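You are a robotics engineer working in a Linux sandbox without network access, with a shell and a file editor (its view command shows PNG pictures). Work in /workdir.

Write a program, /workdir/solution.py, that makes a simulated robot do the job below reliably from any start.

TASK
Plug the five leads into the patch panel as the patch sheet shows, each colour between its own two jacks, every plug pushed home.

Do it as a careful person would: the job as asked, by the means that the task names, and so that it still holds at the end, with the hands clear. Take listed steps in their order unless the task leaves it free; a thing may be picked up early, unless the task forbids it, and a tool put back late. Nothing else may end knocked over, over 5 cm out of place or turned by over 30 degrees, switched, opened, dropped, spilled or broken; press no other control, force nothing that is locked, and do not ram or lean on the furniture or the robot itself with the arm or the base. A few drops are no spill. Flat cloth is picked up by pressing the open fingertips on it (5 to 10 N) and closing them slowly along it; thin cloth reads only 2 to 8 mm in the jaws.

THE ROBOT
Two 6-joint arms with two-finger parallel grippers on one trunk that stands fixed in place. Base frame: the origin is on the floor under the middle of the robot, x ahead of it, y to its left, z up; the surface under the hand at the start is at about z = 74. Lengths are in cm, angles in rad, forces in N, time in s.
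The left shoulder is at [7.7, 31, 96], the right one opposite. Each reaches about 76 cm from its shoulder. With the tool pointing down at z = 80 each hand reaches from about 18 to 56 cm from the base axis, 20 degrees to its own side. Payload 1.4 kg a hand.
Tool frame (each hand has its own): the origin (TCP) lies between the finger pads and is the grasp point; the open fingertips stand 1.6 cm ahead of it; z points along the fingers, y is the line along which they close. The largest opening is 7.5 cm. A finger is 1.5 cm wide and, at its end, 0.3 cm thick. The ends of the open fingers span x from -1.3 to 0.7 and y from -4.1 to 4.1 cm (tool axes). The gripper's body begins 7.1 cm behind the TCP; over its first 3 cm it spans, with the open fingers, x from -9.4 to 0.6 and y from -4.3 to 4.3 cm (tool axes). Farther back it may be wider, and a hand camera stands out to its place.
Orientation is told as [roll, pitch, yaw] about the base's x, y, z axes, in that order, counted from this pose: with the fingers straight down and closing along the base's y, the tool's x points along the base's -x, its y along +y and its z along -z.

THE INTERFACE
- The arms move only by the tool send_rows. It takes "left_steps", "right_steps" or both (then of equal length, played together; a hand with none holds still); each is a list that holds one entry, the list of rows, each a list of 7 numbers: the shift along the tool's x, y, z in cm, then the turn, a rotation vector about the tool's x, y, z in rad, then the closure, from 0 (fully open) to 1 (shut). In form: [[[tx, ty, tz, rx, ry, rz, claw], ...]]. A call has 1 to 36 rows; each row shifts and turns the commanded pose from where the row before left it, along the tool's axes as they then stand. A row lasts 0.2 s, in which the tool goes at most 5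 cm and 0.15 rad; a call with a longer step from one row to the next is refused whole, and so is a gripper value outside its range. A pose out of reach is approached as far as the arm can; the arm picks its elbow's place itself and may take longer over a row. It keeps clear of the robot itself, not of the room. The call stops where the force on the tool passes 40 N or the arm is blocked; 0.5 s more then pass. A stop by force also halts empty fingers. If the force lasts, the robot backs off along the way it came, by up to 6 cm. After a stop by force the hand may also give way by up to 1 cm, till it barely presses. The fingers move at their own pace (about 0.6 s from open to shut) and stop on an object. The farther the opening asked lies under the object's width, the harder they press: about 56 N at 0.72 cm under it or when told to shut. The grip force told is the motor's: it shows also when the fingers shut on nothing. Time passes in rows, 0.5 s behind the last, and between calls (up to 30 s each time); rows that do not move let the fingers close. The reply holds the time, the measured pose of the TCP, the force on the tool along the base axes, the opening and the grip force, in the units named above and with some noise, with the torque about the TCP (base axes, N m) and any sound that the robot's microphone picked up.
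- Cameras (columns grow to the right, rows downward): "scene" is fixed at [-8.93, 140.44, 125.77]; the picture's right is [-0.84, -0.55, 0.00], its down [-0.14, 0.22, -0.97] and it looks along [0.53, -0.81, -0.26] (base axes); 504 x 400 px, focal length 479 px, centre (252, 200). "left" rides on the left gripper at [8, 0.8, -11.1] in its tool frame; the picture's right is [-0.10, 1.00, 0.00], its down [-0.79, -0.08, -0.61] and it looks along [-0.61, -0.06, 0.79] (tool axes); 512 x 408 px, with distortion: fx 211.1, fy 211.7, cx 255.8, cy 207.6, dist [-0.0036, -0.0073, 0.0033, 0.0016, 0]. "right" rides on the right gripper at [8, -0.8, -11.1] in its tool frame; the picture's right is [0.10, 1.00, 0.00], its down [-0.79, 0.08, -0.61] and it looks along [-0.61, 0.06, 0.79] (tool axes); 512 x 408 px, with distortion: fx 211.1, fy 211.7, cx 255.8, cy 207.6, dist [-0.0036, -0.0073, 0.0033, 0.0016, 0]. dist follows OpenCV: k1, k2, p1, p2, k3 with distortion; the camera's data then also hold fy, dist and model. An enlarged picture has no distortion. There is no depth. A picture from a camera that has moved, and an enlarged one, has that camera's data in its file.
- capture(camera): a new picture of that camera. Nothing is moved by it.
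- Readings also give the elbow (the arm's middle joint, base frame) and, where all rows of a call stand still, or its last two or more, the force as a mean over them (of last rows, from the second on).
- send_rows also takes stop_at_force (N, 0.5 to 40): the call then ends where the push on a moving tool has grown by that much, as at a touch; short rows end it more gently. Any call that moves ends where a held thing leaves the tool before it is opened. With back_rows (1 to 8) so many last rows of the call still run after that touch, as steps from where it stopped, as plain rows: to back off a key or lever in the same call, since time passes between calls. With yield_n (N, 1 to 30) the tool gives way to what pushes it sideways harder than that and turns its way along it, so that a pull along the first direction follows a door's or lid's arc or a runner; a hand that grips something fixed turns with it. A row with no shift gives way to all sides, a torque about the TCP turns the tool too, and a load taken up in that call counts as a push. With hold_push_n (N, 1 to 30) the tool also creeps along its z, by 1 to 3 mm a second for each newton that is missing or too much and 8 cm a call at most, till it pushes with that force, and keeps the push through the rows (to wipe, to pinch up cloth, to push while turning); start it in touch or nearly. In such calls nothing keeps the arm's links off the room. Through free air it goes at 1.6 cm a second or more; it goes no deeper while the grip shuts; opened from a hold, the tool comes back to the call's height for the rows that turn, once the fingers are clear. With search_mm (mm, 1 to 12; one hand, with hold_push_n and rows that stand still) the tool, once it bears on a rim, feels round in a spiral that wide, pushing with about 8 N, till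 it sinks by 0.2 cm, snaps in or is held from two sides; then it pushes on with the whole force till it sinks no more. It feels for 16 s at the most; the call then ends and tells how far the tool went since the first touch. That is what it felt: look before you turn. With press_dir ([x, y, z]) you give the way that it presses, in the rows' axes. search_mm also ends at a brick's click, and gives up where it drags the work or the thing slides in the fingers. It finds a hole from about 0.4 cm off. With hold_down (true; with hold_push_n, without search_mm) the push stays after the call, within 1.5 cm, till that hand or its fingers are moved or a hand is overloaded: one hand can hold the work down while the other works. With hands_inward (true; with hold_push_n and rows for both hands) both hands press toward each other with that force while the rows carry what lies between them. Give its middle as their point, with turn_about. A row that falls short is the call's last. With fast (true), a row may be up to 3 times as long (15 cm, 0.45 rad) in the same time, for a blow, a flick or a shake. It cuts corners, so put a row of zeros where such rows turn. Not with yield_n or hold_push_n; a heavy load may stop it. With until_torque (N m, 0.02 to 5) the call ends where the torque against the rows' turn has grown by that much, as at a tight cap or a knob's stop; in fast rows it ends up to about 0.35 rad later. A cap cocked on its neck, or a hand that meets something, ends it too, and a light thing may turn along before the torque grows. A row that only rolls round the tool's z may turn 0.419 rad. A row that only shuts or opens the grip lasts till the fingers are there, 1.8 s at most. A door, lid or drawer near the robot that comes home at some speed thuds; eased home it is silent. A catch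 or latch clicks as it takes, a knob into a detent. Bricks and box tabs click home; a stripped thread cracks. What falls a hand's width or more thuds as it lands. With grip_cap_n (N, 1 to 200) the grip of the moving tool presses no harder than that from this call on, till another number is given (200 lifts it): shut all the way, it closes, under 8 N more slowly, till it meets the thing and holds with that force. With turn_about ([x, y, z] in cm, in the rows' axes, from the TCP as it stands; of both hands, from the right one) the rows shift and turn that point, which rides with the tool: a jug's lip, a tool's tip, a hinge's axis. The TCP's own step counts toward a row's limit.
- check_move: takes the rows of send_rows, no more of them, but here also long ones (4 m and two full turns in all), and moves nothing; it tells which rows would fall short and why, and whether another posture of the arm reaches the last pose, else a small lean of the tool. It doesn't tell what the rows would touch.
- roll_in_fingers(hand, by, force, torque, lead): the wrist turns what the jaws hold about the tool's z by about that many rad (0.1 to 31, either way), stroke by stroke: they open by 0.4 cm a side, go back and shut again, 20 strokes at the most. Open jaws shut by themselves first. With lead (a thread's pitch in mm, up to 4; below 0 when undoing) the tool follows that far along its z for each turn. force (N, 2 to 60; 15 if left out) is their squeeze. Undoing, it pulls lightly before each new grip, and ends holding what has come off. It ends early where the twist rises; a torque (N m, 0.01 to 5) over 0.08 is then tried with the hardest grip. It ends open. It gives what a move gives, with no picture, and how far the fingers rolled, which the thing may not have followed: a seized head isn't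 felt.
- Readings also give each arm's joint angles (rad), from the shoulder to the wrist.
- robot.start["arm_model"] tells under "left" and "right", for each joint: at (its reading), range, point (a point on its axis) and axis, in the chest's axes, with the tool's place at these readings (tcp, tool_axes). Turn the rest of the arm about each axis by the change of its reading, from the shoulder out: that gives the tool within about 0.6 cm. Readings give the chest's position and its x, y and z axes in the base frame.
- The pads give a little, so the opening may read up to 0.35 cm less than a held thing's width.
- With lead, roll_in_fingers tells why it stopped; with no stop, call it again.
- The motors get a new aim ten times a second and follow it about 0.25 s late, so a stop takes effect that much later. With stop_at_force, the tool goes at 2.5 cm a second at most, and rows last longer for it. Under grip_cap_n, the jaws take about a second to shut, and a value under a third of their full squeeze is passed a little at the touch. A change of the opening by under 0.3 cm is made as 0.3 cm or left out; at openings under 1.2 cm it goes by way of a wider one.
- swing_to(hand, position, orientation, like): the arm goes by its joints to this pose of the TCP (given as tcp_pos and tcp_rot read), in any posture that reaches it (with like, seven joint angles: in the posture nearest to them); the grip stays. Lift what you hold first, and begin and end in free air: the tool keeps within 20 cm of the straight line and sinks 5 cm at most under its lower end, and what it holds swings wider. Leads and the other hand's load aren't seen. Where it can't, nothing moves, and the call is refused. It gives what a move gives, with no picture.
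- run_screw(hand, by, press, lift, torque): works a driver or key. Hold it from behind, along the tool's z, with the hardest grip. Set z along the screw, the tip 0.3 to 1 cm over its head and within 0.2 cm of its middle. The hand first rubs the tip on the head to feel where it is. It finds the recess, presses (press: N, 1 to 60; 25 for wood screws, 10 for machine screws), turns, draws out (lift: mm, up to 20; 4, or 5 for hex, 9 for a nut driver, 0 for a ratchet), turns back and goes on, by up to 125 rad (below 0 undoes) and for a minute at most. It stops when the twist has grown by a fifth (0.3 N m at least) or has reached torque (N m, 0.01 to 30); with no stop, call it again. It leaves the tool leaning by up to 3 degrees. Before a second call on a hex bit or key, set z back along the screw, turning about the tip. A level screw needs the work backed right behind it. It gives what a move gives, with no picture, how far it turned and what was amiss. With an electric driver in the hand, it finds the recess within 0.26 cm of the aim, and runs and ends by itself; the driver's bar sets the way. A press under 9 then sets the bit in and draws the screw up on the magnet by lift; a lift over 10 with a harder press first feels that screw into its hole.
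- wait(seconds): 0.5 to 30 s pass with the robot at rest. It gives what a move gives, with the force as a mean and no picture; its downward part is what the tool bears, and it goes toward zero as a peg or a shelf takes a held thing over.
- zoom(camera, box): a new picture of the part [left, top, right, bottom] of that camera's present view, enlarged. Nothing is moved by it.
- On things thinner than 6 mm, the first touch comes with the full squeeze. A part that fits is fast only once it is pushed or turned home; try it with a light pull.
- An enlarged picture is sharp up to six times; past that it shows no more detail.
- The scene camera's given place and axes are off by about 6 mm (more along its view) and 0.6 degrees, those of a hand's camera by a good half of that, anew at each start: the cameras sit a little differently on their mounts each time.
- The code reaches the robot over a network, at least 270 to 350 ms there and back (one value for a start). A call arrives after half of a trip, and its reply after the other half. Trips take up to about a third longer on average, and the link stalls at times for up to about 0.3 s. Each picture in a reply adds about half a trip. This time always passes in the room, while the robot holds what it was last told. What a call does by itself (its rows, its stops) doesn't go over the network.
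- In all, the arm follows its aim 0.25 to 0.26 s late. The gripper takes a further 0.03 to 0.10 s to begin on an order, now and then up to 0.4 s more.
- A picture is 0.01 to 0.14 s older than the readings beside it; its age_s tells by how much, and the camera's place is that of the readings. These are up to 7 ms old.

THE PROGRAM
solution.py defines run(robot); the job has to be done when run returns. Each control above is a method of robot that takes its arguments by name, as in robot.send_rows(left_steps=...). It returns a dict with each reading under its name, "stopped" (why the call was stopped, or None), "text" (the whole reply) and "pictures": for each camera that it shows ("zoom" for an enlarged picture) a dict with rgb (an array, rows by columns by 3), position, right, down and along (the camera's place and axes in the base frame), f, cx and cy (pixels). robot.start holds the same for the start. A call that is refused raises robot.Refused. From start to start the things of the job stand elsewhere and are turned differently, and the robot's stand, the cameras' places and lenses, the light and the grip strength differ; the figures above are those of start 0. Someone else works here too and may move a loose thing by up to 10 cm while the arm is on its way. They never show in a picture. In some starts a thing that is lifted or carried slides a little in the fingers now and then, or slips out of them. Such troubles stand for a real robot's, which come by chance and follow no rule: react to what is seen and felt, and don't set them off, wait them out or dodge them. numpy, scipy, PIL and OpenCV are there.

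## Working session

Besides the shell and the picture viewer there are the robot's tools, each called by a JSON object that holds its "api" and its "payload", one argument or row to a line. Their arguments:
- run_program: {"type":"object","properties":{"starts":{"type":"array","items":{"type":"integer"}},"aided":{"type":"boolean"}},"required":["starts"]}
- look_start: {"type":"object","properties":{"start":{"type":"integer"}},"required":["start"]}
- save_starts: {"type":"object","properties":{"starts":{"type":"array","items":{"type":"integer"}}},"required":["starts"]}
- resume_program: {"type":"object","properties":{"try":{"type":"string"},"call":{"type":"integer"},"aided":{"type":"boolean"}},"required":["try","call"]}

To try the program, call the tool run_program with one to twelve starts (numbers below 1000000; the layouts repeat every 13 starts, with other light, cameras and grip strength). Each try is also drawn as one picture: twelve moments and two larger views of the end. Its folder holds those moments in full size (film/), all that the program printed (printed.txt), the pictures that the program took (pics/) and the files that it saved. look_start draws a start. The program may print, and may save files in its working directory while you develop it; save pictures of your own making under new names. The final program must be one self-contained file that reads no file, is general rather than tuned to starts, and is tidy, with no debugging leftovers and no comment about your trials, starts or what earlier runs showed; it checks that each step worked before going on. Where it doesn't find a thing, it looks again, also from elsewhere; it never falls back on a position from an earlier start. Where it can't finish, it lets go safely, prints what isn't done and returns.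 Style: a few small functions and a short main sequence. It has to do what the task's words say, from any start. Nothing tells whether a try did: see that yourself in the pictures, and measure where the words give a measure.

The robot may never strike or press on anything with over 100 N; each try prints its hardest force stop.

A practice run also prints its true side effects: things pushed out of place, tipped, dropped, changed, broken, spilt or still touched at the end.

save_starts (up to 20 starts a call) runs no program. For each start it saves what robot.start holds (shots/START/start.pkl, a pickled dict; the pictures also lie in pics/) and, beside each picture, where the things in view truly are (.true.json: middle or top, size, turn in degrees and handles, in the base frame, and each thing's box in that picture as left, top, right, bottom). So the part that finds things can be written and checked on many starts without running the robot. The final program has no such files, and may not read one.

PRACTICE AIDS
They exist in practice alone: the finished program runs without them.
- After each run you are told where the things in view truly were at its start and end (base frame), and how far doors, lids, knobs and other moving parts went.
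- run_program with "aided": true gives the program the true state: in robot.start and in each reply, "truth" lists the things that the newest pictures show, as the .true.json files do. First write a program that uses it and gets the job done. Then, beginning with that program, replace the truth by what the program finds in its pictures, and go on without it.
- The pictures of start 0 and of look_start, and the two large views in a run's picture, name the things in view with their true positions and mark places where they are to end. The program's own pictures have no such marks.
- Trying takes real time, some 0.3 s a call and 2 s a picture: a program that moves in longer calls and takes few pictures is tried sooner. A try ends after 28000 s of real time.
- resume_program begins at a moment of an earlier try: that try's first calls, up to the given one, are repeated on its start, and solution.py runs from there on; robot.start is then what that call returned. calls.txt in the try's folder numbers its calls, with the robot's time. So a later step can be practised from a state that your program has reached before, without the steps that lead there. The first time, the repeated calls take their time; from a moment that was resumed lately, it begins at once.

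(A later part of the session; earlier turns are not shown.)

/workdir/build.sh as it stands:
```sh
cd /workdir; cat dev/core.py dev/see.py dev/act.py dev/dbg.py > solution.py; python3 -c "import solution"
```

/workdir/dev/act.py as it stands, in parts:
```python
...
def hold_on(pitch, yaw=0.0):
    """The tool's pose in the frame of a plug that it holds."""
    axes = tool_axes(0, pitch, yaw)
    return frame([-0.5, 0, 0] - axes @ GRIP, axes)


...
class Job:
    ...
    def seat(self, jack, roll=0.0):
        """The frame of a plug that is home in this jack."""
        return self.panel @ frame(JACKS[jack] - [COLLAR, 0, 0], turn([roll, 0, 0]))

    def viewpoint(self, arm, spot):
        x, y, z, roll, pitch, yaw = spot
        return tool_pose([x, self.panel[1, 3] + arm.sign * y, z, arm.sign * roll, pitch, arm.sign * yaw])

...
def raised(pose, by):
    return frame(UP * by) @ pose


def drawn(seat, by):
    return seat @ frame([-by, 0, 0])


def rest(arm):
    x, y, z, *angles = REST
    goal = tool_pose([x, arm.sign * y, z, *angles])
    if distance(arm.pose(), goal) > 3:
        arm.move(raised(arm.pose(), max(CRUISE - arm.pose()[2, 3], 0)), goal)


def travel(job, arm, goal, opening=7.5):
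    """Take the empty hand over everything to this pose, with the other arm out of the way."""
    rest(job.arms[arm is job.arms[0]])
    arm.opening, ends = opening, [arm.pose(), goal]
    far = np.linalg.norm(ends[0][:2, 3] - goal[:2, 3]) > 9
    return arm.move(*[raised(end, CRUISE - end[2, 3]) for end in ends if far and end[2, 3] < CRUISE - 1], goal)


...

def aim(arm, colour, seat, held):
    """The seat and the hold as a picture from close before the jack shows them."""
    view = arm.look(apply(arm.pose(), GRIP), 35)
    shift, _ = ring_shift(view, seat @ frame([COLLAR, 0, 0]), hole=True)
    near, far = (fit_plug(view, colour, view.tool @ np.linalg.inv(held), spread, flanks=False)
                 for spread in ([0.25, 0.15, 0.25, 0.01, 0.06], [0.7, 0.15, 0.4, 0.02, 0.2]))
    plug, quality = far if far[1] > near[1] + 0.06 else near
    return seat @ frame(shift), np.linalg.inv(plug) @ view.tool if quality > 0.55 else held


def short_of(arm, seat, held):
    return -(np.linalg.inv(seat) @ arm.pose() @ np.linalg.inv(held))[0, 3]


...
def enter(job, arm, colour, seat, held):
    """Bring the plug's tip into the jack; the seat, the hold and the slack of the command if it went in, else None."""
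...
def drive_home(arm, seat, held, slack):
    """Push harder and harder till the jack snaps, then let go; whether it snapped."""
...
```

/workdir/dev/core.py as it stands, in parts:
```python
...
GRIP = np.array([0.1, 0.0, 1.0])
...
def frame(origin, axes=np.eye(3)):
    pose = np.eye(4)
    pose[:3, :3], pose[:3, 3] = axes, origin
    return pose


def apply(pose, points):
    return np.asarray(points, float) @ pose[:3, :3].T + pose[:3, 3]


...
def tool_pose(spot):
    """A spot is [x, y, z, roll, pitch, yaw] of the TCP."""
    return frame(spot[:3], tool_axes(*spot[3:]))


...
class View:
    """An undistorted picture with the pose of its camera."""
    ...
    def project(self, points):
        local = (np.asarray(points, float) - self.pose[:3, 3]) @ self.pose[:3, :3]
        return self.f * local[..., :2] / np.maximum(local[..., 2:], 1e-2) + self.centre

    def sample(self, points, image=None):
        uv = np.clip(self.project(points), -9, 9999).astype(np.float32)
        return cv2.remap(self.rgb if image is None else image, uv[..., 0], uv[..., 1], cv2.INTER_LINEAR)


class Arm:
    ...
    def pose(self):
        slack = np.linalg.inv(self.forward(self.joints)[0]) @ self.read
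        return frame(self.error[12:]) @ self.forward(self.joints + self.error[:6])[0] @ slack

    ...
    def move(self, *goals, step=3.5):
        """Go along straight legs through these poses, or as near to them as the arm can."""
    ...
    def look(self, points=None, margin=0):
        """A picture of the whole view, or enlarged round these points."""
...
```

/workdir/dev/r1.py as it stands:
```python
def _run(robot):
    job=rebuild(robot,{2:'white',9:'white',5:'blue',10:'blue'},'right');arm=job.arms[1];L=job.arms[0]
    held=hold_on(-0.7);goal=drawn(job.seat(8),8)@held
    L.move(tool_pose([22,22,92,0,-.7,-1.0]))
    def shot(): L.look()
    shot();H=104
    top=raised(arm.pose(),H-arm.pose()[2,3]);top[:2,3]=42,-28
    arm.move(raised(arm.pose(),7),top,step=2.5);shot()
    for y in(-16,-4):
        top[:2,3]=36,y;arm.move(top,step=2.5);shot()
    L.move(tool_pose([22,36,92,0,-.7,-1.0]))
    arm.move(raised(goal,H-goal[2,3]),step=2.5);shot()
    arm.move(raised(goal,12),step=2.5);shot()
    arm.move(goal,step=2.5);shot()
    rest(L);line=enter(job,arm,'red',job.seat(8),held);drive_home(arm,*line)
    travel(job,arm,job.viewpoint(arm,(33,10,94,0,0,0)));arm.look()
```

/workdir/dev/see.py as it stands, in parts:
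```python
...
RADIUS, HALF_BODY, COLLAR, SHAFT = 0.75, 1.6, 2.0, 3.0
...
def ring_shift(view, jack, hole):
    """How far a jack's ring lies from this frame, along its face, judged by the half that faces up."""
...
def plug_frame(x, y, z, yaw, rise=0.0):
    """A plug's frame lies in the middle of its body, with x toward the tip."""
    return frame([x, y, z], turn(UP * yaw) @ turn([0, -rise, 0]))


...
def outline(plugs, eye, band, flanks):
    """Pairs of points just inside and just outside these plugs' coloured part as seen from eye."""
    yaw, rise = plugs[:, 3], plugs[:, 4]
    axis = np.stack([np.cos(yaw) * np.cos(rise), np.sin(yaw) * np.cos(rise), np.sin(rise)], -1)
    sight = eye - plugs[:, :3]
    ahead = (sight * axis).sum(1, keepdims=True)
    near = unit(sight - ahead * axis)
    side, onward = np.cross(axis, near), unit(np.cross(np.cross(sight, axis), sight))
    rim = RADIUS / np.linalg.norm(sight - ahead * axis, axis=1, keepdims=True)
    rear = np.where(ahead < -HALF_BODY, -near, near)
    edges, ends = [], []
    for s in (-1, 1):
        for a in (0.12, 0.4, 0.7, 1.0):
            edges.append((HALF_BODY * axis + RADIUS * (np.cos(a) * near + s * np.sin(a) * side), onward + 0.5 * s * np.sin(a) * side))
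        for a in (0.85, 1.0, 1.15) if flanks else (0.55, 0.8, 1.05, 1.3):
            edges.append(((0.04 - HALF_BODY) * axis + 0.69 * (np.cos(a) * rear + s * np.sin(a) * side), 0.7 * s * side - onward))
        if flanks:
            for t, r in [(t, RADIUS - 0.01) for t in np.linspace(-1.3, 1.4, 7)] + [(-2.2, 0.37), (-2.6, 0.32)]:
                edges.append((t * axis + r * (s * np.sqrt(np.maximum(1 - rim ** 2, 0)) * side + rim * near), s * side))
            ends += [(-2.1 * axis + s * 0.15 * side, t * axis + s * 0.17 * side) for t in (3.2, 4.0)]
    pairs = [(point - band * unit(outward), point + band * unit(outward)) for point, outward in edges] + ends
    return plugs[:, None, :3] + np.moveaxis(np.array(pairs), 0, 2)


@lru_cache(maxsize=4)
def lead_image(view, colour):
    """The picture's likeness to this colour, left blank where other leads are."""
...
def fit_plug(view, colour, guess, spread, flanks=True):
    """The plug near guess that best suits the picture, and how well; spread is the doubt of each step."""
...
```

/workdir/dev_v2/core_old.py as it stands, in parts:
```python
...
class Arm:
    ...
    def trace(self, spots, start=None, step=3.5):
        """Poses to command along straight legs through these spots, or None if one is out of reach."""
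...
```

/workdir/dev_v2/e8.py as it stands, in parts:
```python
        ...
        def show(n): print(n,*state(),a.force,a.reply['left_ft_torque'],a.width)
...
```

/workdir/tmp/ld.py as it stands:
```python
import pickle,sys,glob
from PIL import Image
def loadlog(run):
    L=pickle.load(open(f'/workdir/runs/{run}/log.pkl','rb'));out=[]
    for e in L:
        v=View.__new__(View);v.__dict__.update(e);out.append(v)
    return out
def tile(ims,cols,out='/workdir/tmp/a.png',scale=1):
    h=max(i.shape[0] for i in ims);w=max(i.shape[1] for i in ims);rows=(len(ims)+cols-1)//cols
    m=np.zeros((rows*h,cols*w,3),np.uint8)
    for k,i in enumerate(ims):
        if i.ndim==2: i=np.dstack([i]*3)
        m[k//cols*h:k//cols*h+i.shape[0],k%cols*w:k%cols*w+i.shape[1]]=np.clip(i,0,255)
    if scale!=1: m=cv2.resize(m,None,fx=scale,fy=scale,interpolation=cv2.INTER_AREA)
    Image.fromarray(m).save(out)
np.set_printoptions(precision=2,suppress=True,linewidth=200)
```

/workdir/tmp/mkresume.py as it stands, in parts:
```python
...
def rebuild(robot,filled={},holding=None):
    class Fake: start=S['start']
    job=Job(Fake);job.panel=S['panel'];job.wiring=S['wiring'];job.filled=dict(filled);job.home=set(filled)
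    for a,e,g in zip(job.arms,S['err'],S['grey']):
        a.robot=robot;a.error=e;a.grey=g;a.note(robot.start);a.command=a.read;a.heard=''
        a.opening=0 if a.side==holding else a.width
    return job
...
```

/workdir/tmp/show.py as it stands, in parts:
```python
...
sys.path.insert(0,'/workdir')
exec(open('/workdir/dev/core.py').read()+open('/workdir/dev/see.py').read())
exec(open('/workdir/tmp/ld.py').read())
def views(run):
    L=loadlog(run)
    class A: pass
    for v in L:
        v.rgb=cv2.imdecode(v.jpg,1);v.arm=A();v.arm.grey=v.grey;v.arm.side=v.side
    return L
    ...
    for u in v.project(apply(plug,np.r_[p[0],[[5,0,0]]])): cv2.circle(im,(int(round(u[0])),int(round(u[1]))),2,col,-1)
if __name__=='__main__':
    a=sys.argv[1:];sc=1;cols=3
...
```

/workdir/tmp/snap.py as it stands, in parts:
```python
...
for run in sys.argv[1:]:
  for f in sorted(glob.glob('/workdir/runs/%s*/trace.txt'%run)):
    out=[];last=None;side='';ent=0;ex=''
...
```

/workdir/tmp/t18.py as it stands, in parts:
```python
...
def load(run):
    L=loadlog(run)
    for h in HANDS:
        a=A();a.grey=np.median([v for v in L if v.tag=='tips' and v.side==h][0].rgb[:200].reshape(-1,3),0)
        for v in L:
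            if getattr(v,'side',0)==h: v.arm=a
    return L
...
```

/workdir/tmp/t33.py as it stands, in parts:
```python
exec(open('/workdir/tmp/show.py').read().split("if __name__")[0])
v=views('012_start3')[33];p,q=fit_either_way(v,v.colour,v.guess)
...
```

```bash
cd /workdir; python3 tmp/show.py -c3 -s0.8 018_start9 0 1 2 3 4 5 6 7 8
```

```text
(no output)
```

View /workdir/tmp/a.png

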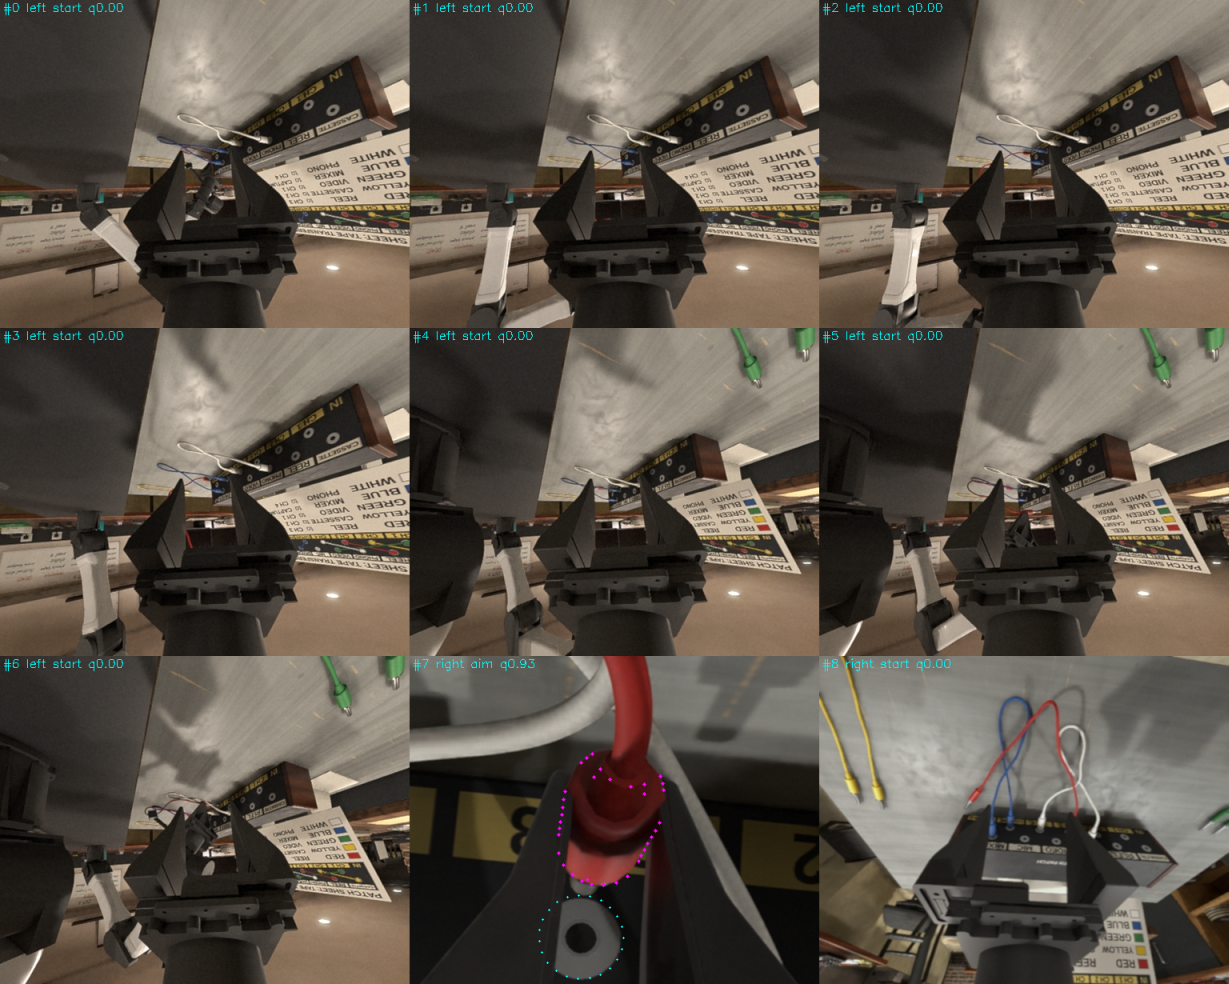

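```bash
cd /workdir && cat > tmp/seconds.py <<'EOF'
"""usage: seconds.py COLOUR RUNPREFIX...  -> top-view maps of the wide picture before each later take of that colour"""
import sys,glob,re
exec(open('/workdir/tmp/show.py').read().split("if __name__")[0])
col=sys.argv[1];ims=[]
for pre in sys.argv[2:]:
  for d in sorted(glob.glob('/workdir/runs/%s*'%pre)):
    run=d.split('/')[-1];L=views(run);T=open(d+'/trace.txt').read().split('\n');last=None;n=0;done=False
    for l in T:
        m=re.search(r'wide #(\d+) \w+ (\w+)',l)
        if m and m[2]==col: last=int(m[1])
        m=re.search(r'   take \w+ (\w+) <([-\d.]+) ([-\d.]+)',l)
        if m and m[1]==col:
            n+=1
            if n==2:
                v=L[last];x0,y0=float(m[2]),float(m[3])
                xs=np.arange(49,17,-.1);ys=y0+np.arange(17,-17,-.1)
                g=np.stack(np.broadcast_arrays(xs[:,None],ys[None],75.),-1);im=v.sample(g)
                cv2.putText(im,run+' %.0f,%.0f'%(x0,y0),(3,14),0,.5,(0,255,255),1);ims.append(im)
tile(ims,min(4,len(ims)))
EOF
python3 tmp/seconds.py yellow 016 017
```

```text
(no output)
```

View /workdir/tmp/a.png

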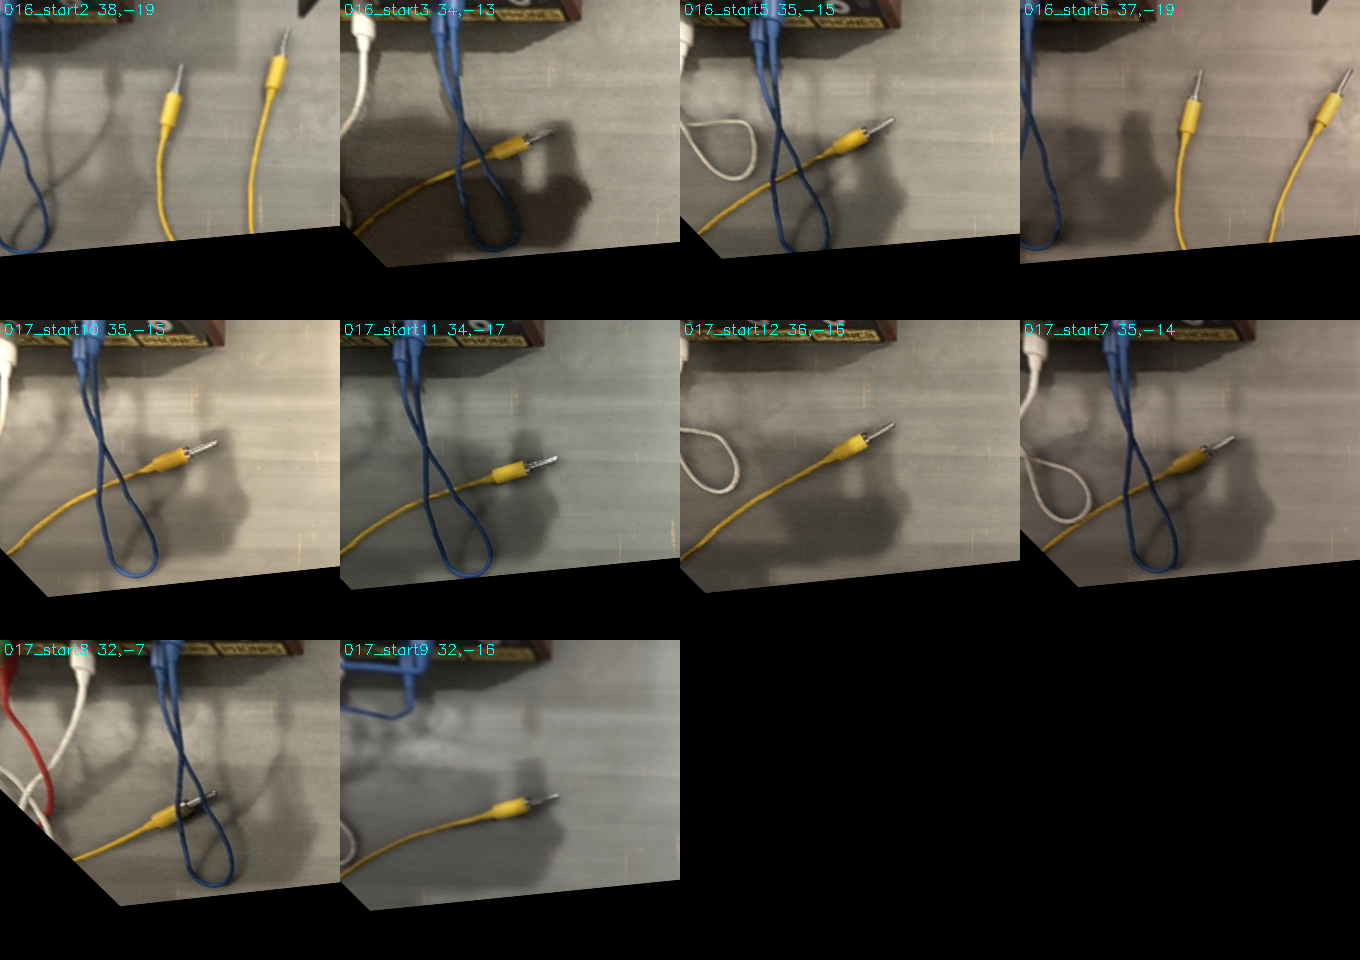

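```bash
cd /workdir && cat > dev/r2.py <<'EOF'
def where(robot,colour):
    t=robot.capture(camera='scene').get('truth',[])+robot.capture(camera='left').get('truth',[])
    return sorted({tuple(np.round(x['centre'],1).tolist()) for x in t if x['name']==colour+' jack plug'},key=lambda c:c[2])[:1]
def _run(robot):
    job=rebuild(robot,{2:'white',9:'white',5:'blue',10:'blue'},'right');arm=job.arms[1];L=job.arms[0]
    held=hold_on(-0.7);goal=drawn(job.seat(8),8)@held
    L.move(tool_pose([28,26,104,0,-.5,-1.2]))
    def shot(): print(arm.pose()[:3,3].round(0),where(robot,'red'))
    shot()
    top=raised(arm.pose(),H-arm.pose()[2,3]);top[:2,3]=42,-28
    arm.move(raised(arm.pose(),7),top,step=2.5);shot()
    for y in(-16,-4):
        top[:2,3]=X,y;arm.move(top,step=2.5);shot()
    L.move(tool_pose([28,38,100,0,-.5,-1.2]))
    top=raised(goal,H-goal[2,3]);top[0,3]=X
    arm.move(top,step=2.5);shot()
    top[2,3]=88;arm.move(top,step=2.5);shot()
    arm.move(raised(goal,5),goal,step=2.5);shot()
    rest(L);line=enter(job,arm,'red',job.seat(8),held);drive_home(arm,*line)
    travel(job,arm,job.viewpoint(arm,(36,14,94,0,0,0)));arm.look()
H,X=96,34
EOF
python3 tmp/mkresume.py 017_start9 dev/r2.py
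```

```text
(no output)
```

{"api": "resume_program", "payload": {
  "try": "017_start9",
  "call": 320,
  "aided": true
}}

```text
start 9: the program ran to its end; ended at 681 s after 41 calls; force stops 0; side effects: none; picture: runs/019_start9/film.png
truly, at the start (base frame, cm): red patch lead middle [43.9, -22.7, 74.3]; red jack plug middle [56.2, -30.2, 74.7], turned -112.0 degrees; yellow patch lead middle [30.3, -36.7, 74.3]; yellow jack plug middle [44.6, -37.7, 74.7], turned -103.0 degrees; yellow jack plug middle [43.5, -42.3, 74.7], turned -103.0 degrees; green patch lead middle [29.1, 46.5, 74.3]; green jack plug middle [43.5, 46.2, 74.7], turned -100.0 degrees; green jack plug middle [42.7, 41.5, 74.7], turned -100.0 degrees; blue patch lead middle [28.1, 33.9, 74.3]; blue jack plug middle [42.5, 34.5, 74.7], turned -98.0 degrees; blue jack plug middle [41.9, 29.7, 74.7], turned -98.0 degrees; white patch lead middle [30.4, 10.4, 74.3]; white jack plug middle [24.5, 23.5, 74.7], turned 15.0 degrees; white jack plug middle [29.1, 24.8, 74.7], turned 15.0 degrees
truly, at the end (base frame, cm): red patch lead middle [33.9, -4.6, 76.6]; red jack plug middle [44.9, -18.2, 74.7], turned 52.0 degrees; red jack plug middle [47.1, 5.7, 77.8], turned -90.0 degrees; yellow patch lead middle [30.3, -36.7, 74.3]; yellow jack plug middle [44.6, -37.7, 74.7], turned -103.0 degrees; yellow jack plug middle [43.5, -42.3, 74.7], turned -103.0 degrees; green patch lead middle [29.1, 46.5, 74.3]; green jack plug middle [43.5, 46.2, 74.7], turned -100.0 degrees; green jack plug middle [42.7, 41.5, 74.7], turned -100.0 degrees; blue patch lead middle [33.7, -9.0, 76.6]; blue jack plug middle [47.1, -11.8, 81.2], turned -90.0 degrees; blue jack plug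 middle [47.1, -8.3, 77.8], turned -90.0 degrees; white patch lead middle [35.3, 3.3, 76.6]; white jack plug middle [47.1, -1.3, 77.8], turned -90.0 degrees; white jack plug middle [47.1, 9.2, 81.2], turned -90.0 degrees; patch sheet middle [74.5, 9.1, 92.3], turned -90.0 degrees
[ 53. -29.  76.] [(58.0, -25.7, 74.7)]
[ 42. -28.  95.] [(58.1, -24.7, 74.7)]
[ 34. -16.  95.] [(49.6, -21.8, 74.7)]
[34. -4. 96.] [(45.8, -19.1, 74.7)]
[34.  5. 96.] [(45.2, -18.3, 74.7)]
[34.  6. 88.] [(45.2, -18.3, 74.8)]
[37.  6. 79.] [(45.1, -18.3, 74.7)]
home 4
```

```bash
cd /workdir && python3 - <<'EOF'
s=open('dev/r2.py').read()
a=s.index("    top=raised(arm.pose(),H");b=s.index("    for y in")
s=s[:a]+'''    top=raised(goal,83-goal[2,3]);top[:2,3]=32,-30
    arm.move(raised(arm.pose(),6),top,step=2.5);shot()
    top[2,3]=H;top[:2,3]=X,-27;arm.move(top,step=2.5);shot()
'''+s[b:]
s=s.replace("H,X=96,34","H,X=95,35")
open('dev/r3.py','w').write(s)
EOF
python3 tmp/mkresume.py 017_start9 dev/r3.py
```

```text
(no output)
```

{"api": "resume_program", "payload": {
  "try": "017_start9",
  "call": 320,
  "aided": true
}}

```text
start 9: the program ran to its end; ended at 684 s after 44 calls; force stops 0; side effects: none; picture: runs/020_start9/film.png
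truly, at the start (base frame, cm): red patch lead middle [43.9, -22.7, 74.3]; red jack plug middle [56.2, -30.2, 74.7], turned -112.0 degrees; yellow patch lead middle [30.3, -36.7, 74.3]; yellow jack plug middle [44.6, -37.7, 74.7], turned -103.0 degrees; yellow jack plug middle [43.5, -42.3, 74.7], turned -103.0 degrees; green patch lead middle [29.1, 46.5, 74.3]; green jack plug middle [43.5, 46.2, 74.7], turned -100.0 degrees; green jack plug middle [42.7, 41.5, 74.7], turned -100.0 degrees; blue patch lead middle [28.1, 33.9, 74.3]; blue jack plug middle [42.5, 34.5, 74.7], turned -98.0 degrees; blue jack plug middle [41.9, 29.7, 74.7], turned -98.0 degrees; white patch lead middle [30.4, 10.4, 74.3]; white jack plug middle [24.5, 23.5, 74.7], turned 15.0 degrees; white jack plug middle [29.1, 24.8, 74.7], turned 15.0 degrees
truly, at the end (base frame, cm): red patch lead middle [33.5, -4.5, 76.7]; red jack plug middle [43.9, -18.6, 74.7], turned 50.0 degrees; red jack plug middle [47.1, 5.7, 77.8], turned -90.0 degrees; yellow patch lead middle [30.3, -36.7, 74.3]; yellow jack plug middle [44.6, -37.7, 74.7], turned -103.0 degrees; yellow jack plug middle [43.5, -42.3, 74.7], turned -103.0 degrees; green patch lead middle [29.1, 46.5, 74.3]; green jack plug middle [43.5, 46.2, 74.7], turned -100.0 degrees; green jack plug middle [42.7, 41.5, 74.7], turned -100.0 degrees; blue patch lead middle [33.7, -9.2, 76.6]; blue jack plug middle [47.1, -11.8, 81.2], turned -90.0 degrees; blue jack plug middle [47.1, -8.3, 77.8], turned -90.0 degrees; white patch lead middle [35.3, 3.3, 76.6]; white jack plug middle [47.1, -1.3, 77.8], turned -90.0 degrees; white jack plug middle [47.1, 9.2, 81.2], turned -90.0 degrees; patch sheet middle [74.5, 9.1, 92.3], turned -90.0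 degrees
[ 53. -29.  76.] [(58.0, -25.7, 74.7)]
[ 32. -30.  83.] [(50.3, -24.7, 74.7)]
[ 35. -27.  94.] [(48.3, -23.5, 74.7)]
[ 35. -16.  94.] [(47.1, -23.0, 74.7)]
[35. -4. 94.] [(44.6, -20.1, 74.7)]
[35.  5. 95.] [(44.1, -18.7, 74.7)]
[35.  6. 88.] [(44.0, -18.8, 74.7)]
[37.  6. 79.] [(43.9, -18.9, 74.7)]
home 4
```

```bash
cd /workdir; sed -n '93,128p;138,144p;432,448p' runs/017_start9/trace.txt | grep -v "6, 0.1\|(0,)" | cut -c1-250; python3 tmp/show.py -c3 -s0.8 017_start9 77 78 79 80 81 86
```

```text
  261      ring #77 [ 0.   -0.24 -0.03] q0.50
  261      fit aim white #77 <40.0 -1.0 78.0 y-0 r2> q0.81 d [0.02 0.02 0.18] [-0.   -0.03 -0.  ]
  261      fit aim white #77 <40.0 -0.9 77.7 y1 r-9> q0.94 d [ 0.01  0.07 -0.09] [-0.    0.17  0.02]
  266      ring #78 [0.   0.17 0.8 ] q0.53
  266      fit aim white #78 <39.9 -1.1 78.1 y0 r-0> q0.88 d [-0.09 -0.    0.  ] [-0.    0.01  0.  ]
  266      fit aim white #78 <39.7 -1.1 78.1 y0 r-1> q0.88 d [-0.31 -0.02  0.03] [-0.    0.02  0.  ]
  276      push (4, 0, 0) True [-2.16 -0.03  0.17] [-0.1  0.2 -0.1] [-7.6, -1.1, 1.4] 1.35 dev 2.7
  288      push (4, 0, 0.8) True [-2.17  0.14 -0.38] [-0.9  1.3  0.3] [-5.1, -2.6, -0.2] 1.35 dev 3.3
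  294      push (8, 0.1, 0) True [-2.13  0.06 -0.3 ] [1.2 1.5 0.6] [-7.4, -0.6, -0.8] 1.35 dev 5.3
  298      steps -0.16,-0.36,-0.36 | 0.08,0.25,0.21 | -0.39,-0.35,-0.33 | 0.10,0.18,0.47 | 0.11,0.27,0.36 | 0.03,0.07,0.36 | 0.14,-0.05,-0.10 | -0.02,0.06,0.04 | 0.01,-0.08,0.04 | -0.07,0.07,0.15
  298    enter False
  303      ring #79 [ 0.    0.65 -0.18] q0.52
  303      fit aim white #79 <40.2 -0.9 78.5 y0 r3> q0.69 d [0.12 0.01 0.16] [ 0.   -0.03  0.  ]
  303      fit aim white #79 <40.0 -0.8 78.3 y0 r-12> q0.68 d [-0.11  0.06 -0.08] [-0.    0.23  0.01]
  313      push (4, 0, 0) True [-2.12 -0.05  0.12] [-0.3  0.  -0.2] [-6.6, -1.5, 1.2] 1.35 dev 3.0
  325      push (4, 0, 0.8) True [-2.11  0.03 -0.38] [-1.1  1.5  0.2] [-5.6, -2.2, -0.3] 1.35 dev 3.6
  331      push (8, 0.1, 0) True [-2.02 -0.12 -0.3 ] [0.6 1.2 0.3] [-8.2, -2.0, -0.9] 1.35 dev 6.0
  335      steps -0.10,-0.21,-0.16 | 0.19,0.40,0.74 | 0.14,0.03,0.33 | -0.02,0.02,-0.08 | -0.10,0.01,-0.04 | 0.15,0.00,0.09 | -0.13,0.07,-0.07 | -0.04,-0.00,0.08
  335    enter False
  339      ring #80 [ 0.    0.47 -0.23] q0.50
  339      fit aim white #80 <40.3 -1.1 78.5 y-0 r2> q0.62 d [0.08 0.02 0.17] [-0.   -0.03 -0.  ]
  339      fit aim white #80 <40.0 -1.0 78.2 y0 r-11> q0.80 d [-0.15  0.06 -0.06] [-0.    0.21  0.01]
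  344      ring #81 [0.   0.13 0.8 ] q0.53
  344      fit aim white #81 <40.0 -1.2 77.8 y0 r1> q0.88 d [-0.08 -0.02 -0.01] [ 0.   -0.02  0.01]
  344      fit aim white #81 <39.8 -1.2 77.7 y-0 r-6> q0.68 d [-0.25 -0.02 -0.05] [-0.    0.11  0.  ]
  354      push (4, 0, 0) True [-2.32 -0.07 -0.08] [-0.5  0.1  0.2] [-4.3, -0.3, -0.1] 1.35 dev 2.8
  366      push (4, 0, 0.8) True [-2.33  0.09 -0.52] [-1.3  1.3  0.3] [-4.7, -2.4, -0.3] 1.35 dev 3.3
  373      push (8, 0.1, 0) True [-2.24 -0.02 -0.49] [0.8 1.2 0.9] [-9.1, -1.5, 0.1] 1.35 dev 5.3
  377      steps -0.43,-0.08,-0.15 | 0.29,0.13,0.70 | -0.49,-0.13,-0.11 | 0.17,0.05,0.16 | 0.02,-0.03,-0.26 | 0.02,0.10,0.17 | -0.05,-0.05,0.11 | -0.04,0.00,0.12 | -0.04,-0.13,-0.02 | -0.19,-0.00,-0.15
  377    enter False
  424    carry True T[37.13 -1.24 78.9   0.   -0.7  -0.  ] 1.32
  428      ring #86 [0.   0.14 0.03] q0.77
  428      fit aim white #86 <40.2 -1.3 77.8 y-0 r-2> q0.90 d [ 0.04 -0.04 -0.  ] [ 0.    0.05 -0.  ]
  428      fit aim white #86 <40.1 -1.4 77.7 y-1 r-9> q0.14 d [-0.09 -0.05 -0.09] [ 0.    0.16 -0.01]
  438      push (4, 0, 0) True [-1.46 -0.01  0.18] [-0.7 -0.4  0.6] [-3.1, 0.9, -1.8] 1.32 dev 2.3
  438      steps -0.45,0.27,-0.35 | 0.29,-0.06,0.22 | 0.11,-0.38,0.19 | -0.15,0.36,-0.25 | -0.04,0.03,-0.09 | 0.01,0.21,0.12 | 0.07,-0.01,0.09 | 0.07,-0.11,-0.00
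  438    enter True
 1248      ring #227 [ 0.    0.13 -0.11] q0.83
 1248      fit aim yellow #227 <40.1 23.2 81.3 y0 r1> q0.99 d [-0.06 -0.02  0.22] [ 0.   -0.02  0.01]
 1248      fit aim yellow #227 <39.8 23.2 81.4 y0 r-0> q0.99 d [-0.37 -0.    0.33] [-0.    0.01  0.  ]
 1258      push (4, 0, 0) True [-2.64  0.03 -0.16] [-0.   0.8 -0.1] [-4.9, -1.1, 1.2] 1.32 dev 4.0
 1270      push (4, 0, 0.8) True [-2.64  0.17 -0.6 ] [-0.8  1.3 -1.1] [-4.5, -2.0, -0.3] 1.32 dev 4.3
 1276      push (8, 0.1, 0) True [-2.54  0.06 -0.23] [ 1.   0.6 -0.3] [-8.6, 0.3, 2.5] 1.32 dev 7.4
 1280      steps -0.40,0.20,-0.37 | 0.16,-0.04,0.06 | 0.00,0.02,0.05 | 0.05,-0.06,0.03 | -0.15,0.06,-0.13 | 0.17,-0.02,0.17 | -0.29,0.06,-0.18 | -0.54,0.01,-0.20
 1280    enter False
 1284      ring #228 [ 0.    0.12 -0.11] q0.55
 1284      fit aim yellow #228 <40.4 23.1 81.5 y1 r3> q0.99 d [-0.1  -0.02  0.23] [ 0.   -0.03  0.01]
 1284      fit aim yellow #228 <40.1 23.2 81.6 y1 r2> q0.99 d [-0.34 -0.01  0.32] [ 0.   -0.02  0.01]
 1294      push (4, 0, 0) True [-2.6   0.1   0.04] [0.3 0.5 0. ] [-8.5, 0.5, 3.2] 1.32 dev 3.8
 1301      steps -0.63,0.09,-0.14 | 0.50,-0.10,0.32 | 0.03,0.07,0.10 | -0.09,0.01,-0.08 | 0.11,-0.03,0.06 | 0.05,-0.01,0.06 | -0.05,0.08,-0.19 | -0.51,0.06,-0.04
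 1301    enter True
```

View /workdir/tmp/a.png

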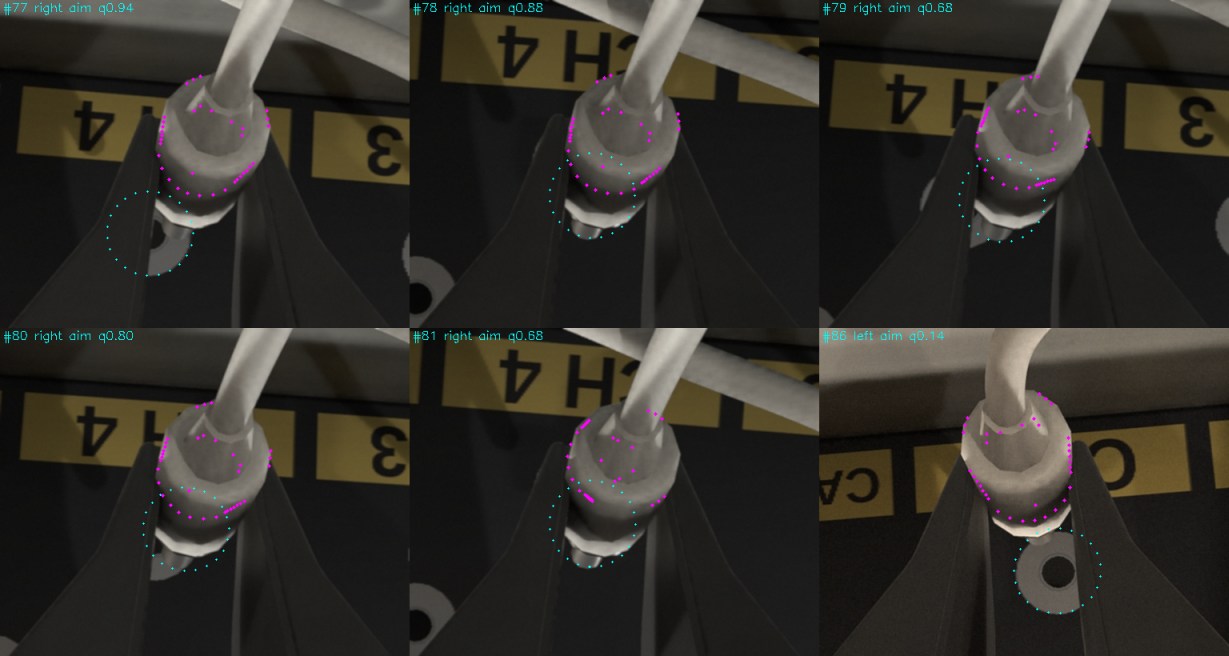

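```bash
cd /workdir && cat > tmp/aims.py <<'EOF'
"""usage: aims.py COLOUR RUNPREFIX... refits logged aim views with current see.py/act.py logic"""
import sys,glob,re,os
exec(open('/workdir/tmp/show.py').read().split("if __name__")[0]);exec(open('/workdir/dev/act.py').read())
cols=sys.argv[1].split(',');ims=[];rows=[]
if os.path.exists('/tmp/aims.pkl'): C=pickle.load(open('/tmp/aims.pkl','rb'))
else: C={}
for pre in sys.argv[2:]:
  for d in sorted(glob.glob('/workdir/runs/%s*'%pre)):
    run=d.split('/')[-1]
    if run not in C: C[run]=[(n,e) for n,e in enumerate(pickle.load(open(d+'/log.pkl','rb'))) if e['tag']=='aim']
    for n,e in C[run]:
        if e['colour'] not in cols: continue
        v=View.__new__(View);v.__dict__.update(e);v.rgb=cv2.imdecode(v.jpg,1);v.arm=type('A',(),dict(grey=v.grey))
        held=np.linalg.inv(v.guess)@v.tool
        h2=held_in(v,v.colour,held);plug=v.tool@np.linalg.inv(h2);dd=np.linalg.inv(v.guess)@plug
        tip=apply(dd,[5,0,0])-[5,0,0];rise=np.degrees(np.arcsin(dd[2,0]));rows.append([*tip,rise])
        im=v.rgb.copy();eye=apply(np.linalg.inv(plug),v.pose[:3,3])
        for u in v.project(apply(plug,np.r_[outline(np.zeros((1,5)),eye,0,False)[0][0],[[5,0,0]]])): cv2.circle(im,(int(round(u[0])),int(round(u[1]))),2,(255,0,255),-1)
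        c=v.project(plug[:3,3]).astype(int);im=cv2.copyMakeBorder(im,150,150,150,150,0)[c[1]+50:c[1]+280,c[0]+55:c[0]+245].copy()
        cv2.putText(im,'%s#%d z%.2f r%.0f'%(run[2]+':'+run.split('start')[1],n,tip[2],rise),(2,12),0,.42,(0,255,255),1);ims.append(im)
pickle.dump(C,open('/tmp/aims.pkl','wb'))
rows=np.array(rows);print(len(rows),'mean',rows.mean(0),'sd',rows.std(0))
tile(ims[:35],7)
EOF
python3 - <<'EOF'
p='/workdir/dev/act.py';s=open(p).read()
a=s.index("def aim(");b=s.index("def short_of")
s=s[:a]+'''def held_in(view, colour, held):
    """The hold as this picture from the holding hand shows it; the plug may have slid or swung in the fingers."""
    near, far = (fit_plug(view, colour, view.tool @ np.linalg.inv(held), spread, flanks=False)
                 for spread in ([0.25, 0.15, 0.25, 0.01, 0.06], [0.7, 0.15, 0.4, 0.02, 0.2]))
    plug, quality = far if far[1] > near[1] + 0.06 else near
    return np.linalg.inv(plug) @ view.tool if quality > 0.55 else held


def aim(arm, colour, seat, held):
    """The seat and the hold as a picture from close before the jack shows them."""
    view = arm.look(apply(arm.pose(), GRIP), 35)
    shift, quality = ring_shift(view, seat @ frame([COLLAR, 0, 0]), hole=True)
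    return seat @ frame(shift * (quality > 0.6)), held_in(view, colour, held)


'''+s[b:]
open(p,'w').write(s)
EOF
python3 tmp/aims.py white 016 017
```

```text
25 mean [ 0.01 -0.01 -0.05 -0.75] sd [0.09 0.08 0.35 3.32]
```

View /workdir/tmp/a.png

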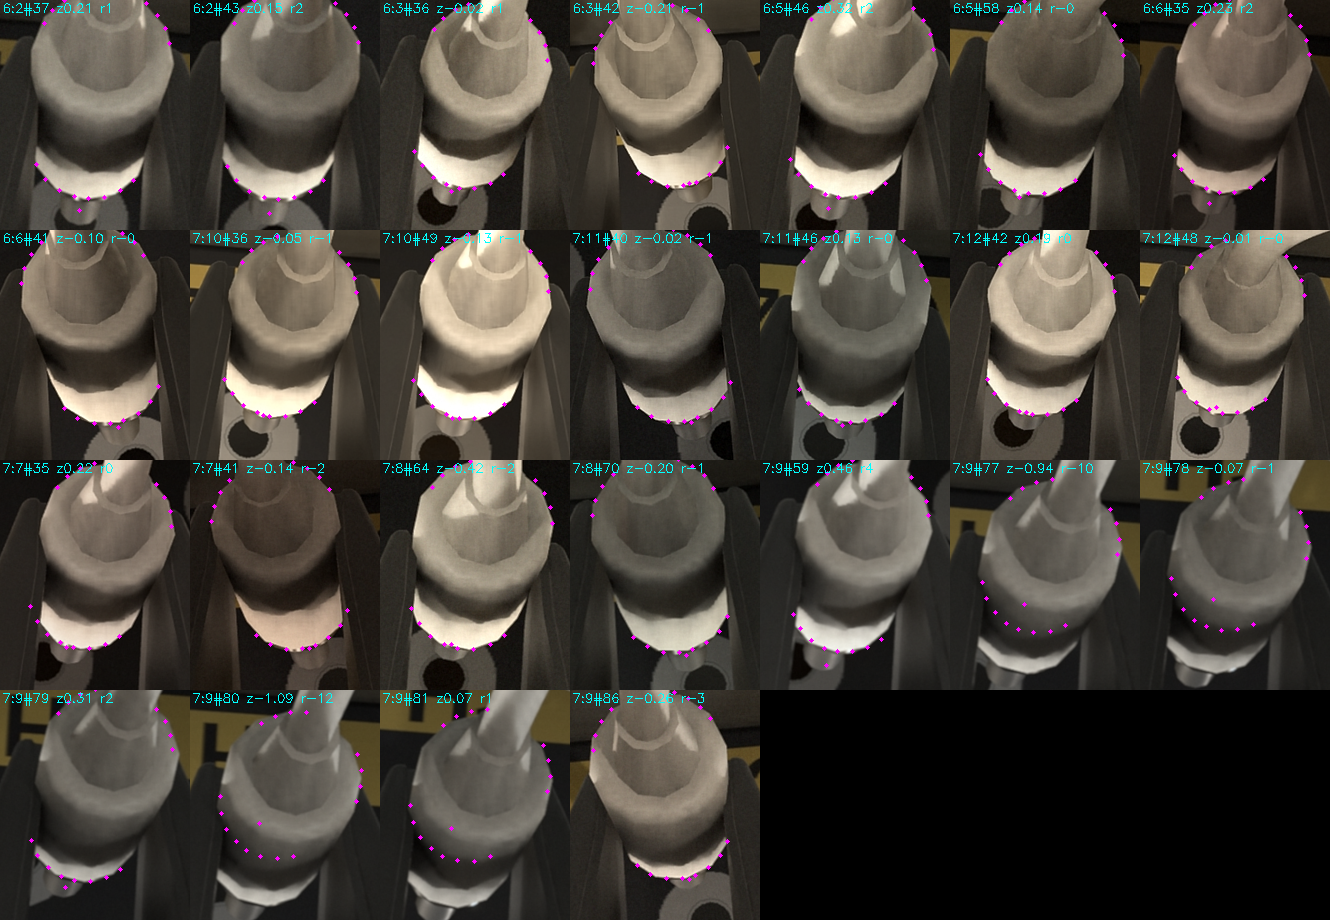

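```bash
cd /workdir && python3 tmp/aims.py red,yellow,green,blue 016 017 && python3 - <<'EOF'
p='/workdir/dev/see.py';s=open(p).read()
old=s[s.index("    edges, ends = [], []"):s.index("    pairs = [(point - band")]
new='''    edges, ends = [], []
    for s in (-1, 1):
        for a in (0.12, 0.4, 0.7, 1.0):
            point = HALF_BODY * axis + RADIUS * (np.cos(a) * near + s * np.sin(a) * side)
            edges.append((point, onward + 0.5 * s * np.sin(a) * side))
            if not flanks and a < 1:
                ends += [(point - 0.06 * onward, point + beyond * onward) for beyond in (0.2, 0.35)]
        for a in (0.85, 1.0, 1.15) if flanks else (0.55, 0.8, 1.05, 1.3):
            point = (0.04 - HALF_BODY) * axis + 0.69 * (np.cos(a) * rear + s * np.sin(a) * side)
            edges.append((point, 0.7 * s * side - onward))
        if flanks:
            flank = s * np.sqrt(np.maximum(1 - rim ** 2, 0)) * side + rim * near
            profile = [(t, RADIUS - 0.01) for t in np.linspace(-1.3, 1.4, 7)] + [(-2.2, 0.37), (-2.6, 0.32)]
            edges += [(t * axis + r * flank, s * side) for t, r in profile]
            ends += [(-2.1 * axis + s * 0.15 * side, t * axis + s * 0.17 * side) for t in (3.2, 4.0)]
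'''
open(p,'w').write(s.replace(old,new))
EOF
python3 tmp/aims.py red,yellow,green,blue 016 017;python3 tmp/aims.py white 016 017
```

```text
83 mean [ 0.03 -0.01 -0.17 -1.39] sd [0.08 0.04 0.25 1.31]
83 mean [ 0.02 -0.01 -0.17 -1.38] sd [0.05 0.04 0.25 1.33]
25 mean [ 0.02 -0.01  0.05  0.2 ] sd [0.04 0.07 0.22 1.48]
```

View /workdir/tmp/a.png

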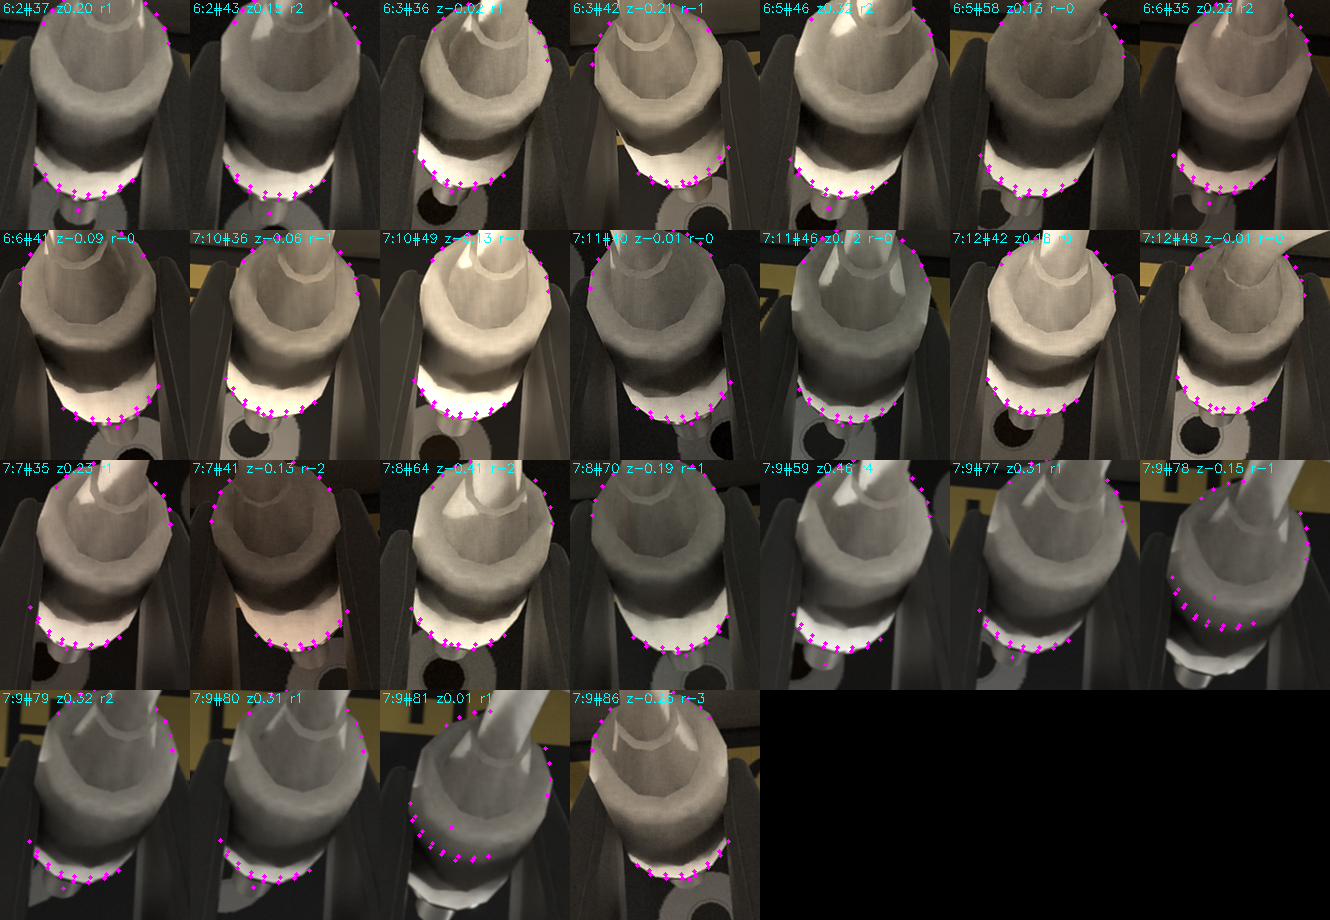

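```bash
cd /workdir && python3 - <<'EOF'
p='/workdir/dev/act.py';s=open(p).read()
a=s.index("    near, far = (fit_plug(view, colour, view.tool");b=s.index("    plug, quality = far if")
s=s[:a]+'''    guess = view.tool @ np.linalg.inv(held)
    near = fit_plug(view, colour, guess, [0.25, 0.15, 0.25, 0.01, 0.06], flanks=False)
    far = max((fit_plug(view, colour, guess @ plug_frame(0, 0, 0, 0, rise), [0.7, 0.15, 0.4, 0.02, 0.1], flanks=False)
               for rise in (-0.2, 0, 0.2)), key=lambda fit: fit[1])
'''+s[b:]
open(p,'w').write(s)
EOF
cat > tmp/aims2.py <<'EOF'
import sys
exec(open('/workdir/tmp/show.py').read().split("if __name__")[0]);exec(open('/workdir/dev/act.py').read())
C=pickle.load(open('/tmp/aims.pkl','rb'));E=[(r,n,e) for r in C for n,e in C[r] if (r,n) not in[('017_start9',78),('017_start9',81),('017_start9',121)]]
E=[x for x in E if x[2]['colour']=='white'][::2]+[x for x in E if x[2]['colour']!='white'][::6]
P=[(0,0,.2),(0,0,-.2),(.6,0,0),(-.6,0,0),(0,.4,0),(0,-.4,0),(.4,.2,.12),(0,0,.35)];R=[]
for r,n,e in E:
    v=View.__new__(View);v.__dict__.update(e);v.rgb=cv2.imdecode(v.jpg,1);v.arm=type('A',(),dict(grey=v.grey))
    h0=held_in(v,v.colour,np.linalg.inv(v.guess)@v.tool);row=[]
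    for dx,dz,rise in P:
        h=held_in(v,v.colour,np.linalg.inv(plug_frame(dx,0,dz,0,rise))@h0);d=h0@np.linalg.inv(h)
        row.append([(apply(d,[5,0,0])-[5,0,0])[2],np.degrees(d[2,0]),d[0,3]])
    R.append(row)
R=np.abs(np.array(R));w=np.array([x[2]['colour']=='white' for x in E])
for k,p in enumerate(P): print(p,'white med',np.median(R[w,k],0),'max',R[w,k].max(0),' colour med',np.median(R[~w,k],0),'max',R[~w,k].max(0))
EOF
python3 tmp/aims.py white 016 017; time python3 tmp/aims2.py
```

```text
25 mean [-0.02 -0.01  0.05  0.54] sd [0.2  0.08 0.21 2.44]
(0, 0, 0.2) white med [0.03 0.82 0.19] max [0.08 1.91 0.27]  colour med [0.04 1.19 0.19] max [0.07 2.11 0.45]
(0, 0, -0.2) white med [ 1.02 11.07  0.13] max [ 2.2  19.93  0.42]  colour med [0.07 1.59 0.19] max [ 2.23 20.06  0.24]
(0.6, 0, 0) white med [0.01 1.88 0.48] max [0.12 2.26 0.56]  colour med [0.01 1.81 0.49] max [0.03 2.28 0.59]
(-0.6, 0, 0) white med [0.03 1.67 0.44] max [0.06 3.04 0.51]  colour med [0.02 1.65 0.44] max [0.04 2.33 0.52]
(0, 0.4, 0) white med [0.01 0.48 0.09] max [0.05 1.98 0.16]  colour med [0.01 0.46 0.09] max [0.03 1.03 0.16]
(0, -0.4, 0) white med [0.02 0.53 0.12] max [ 1.93 18.71  0.36]  colour med [0.01 0.29 0.12] max [0.02 0.65 0.19]
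(0.4, 0.2, 0.12) white med [0.05 2.01 0.39] max [0.08 2.63 0.42]  colour med [0.03 1.79 0.39] max [0.07 2.22 0.42]
(0, 0, 0.35) white med [0.02 1.37 0.27] max [ 2.5  23.23  0.76]  colour med [0.02 0.98 0.25] max [0.04 1.92 0.41]
real	1m0.175s
user	0m59.276s
sys	0m0.233s
```

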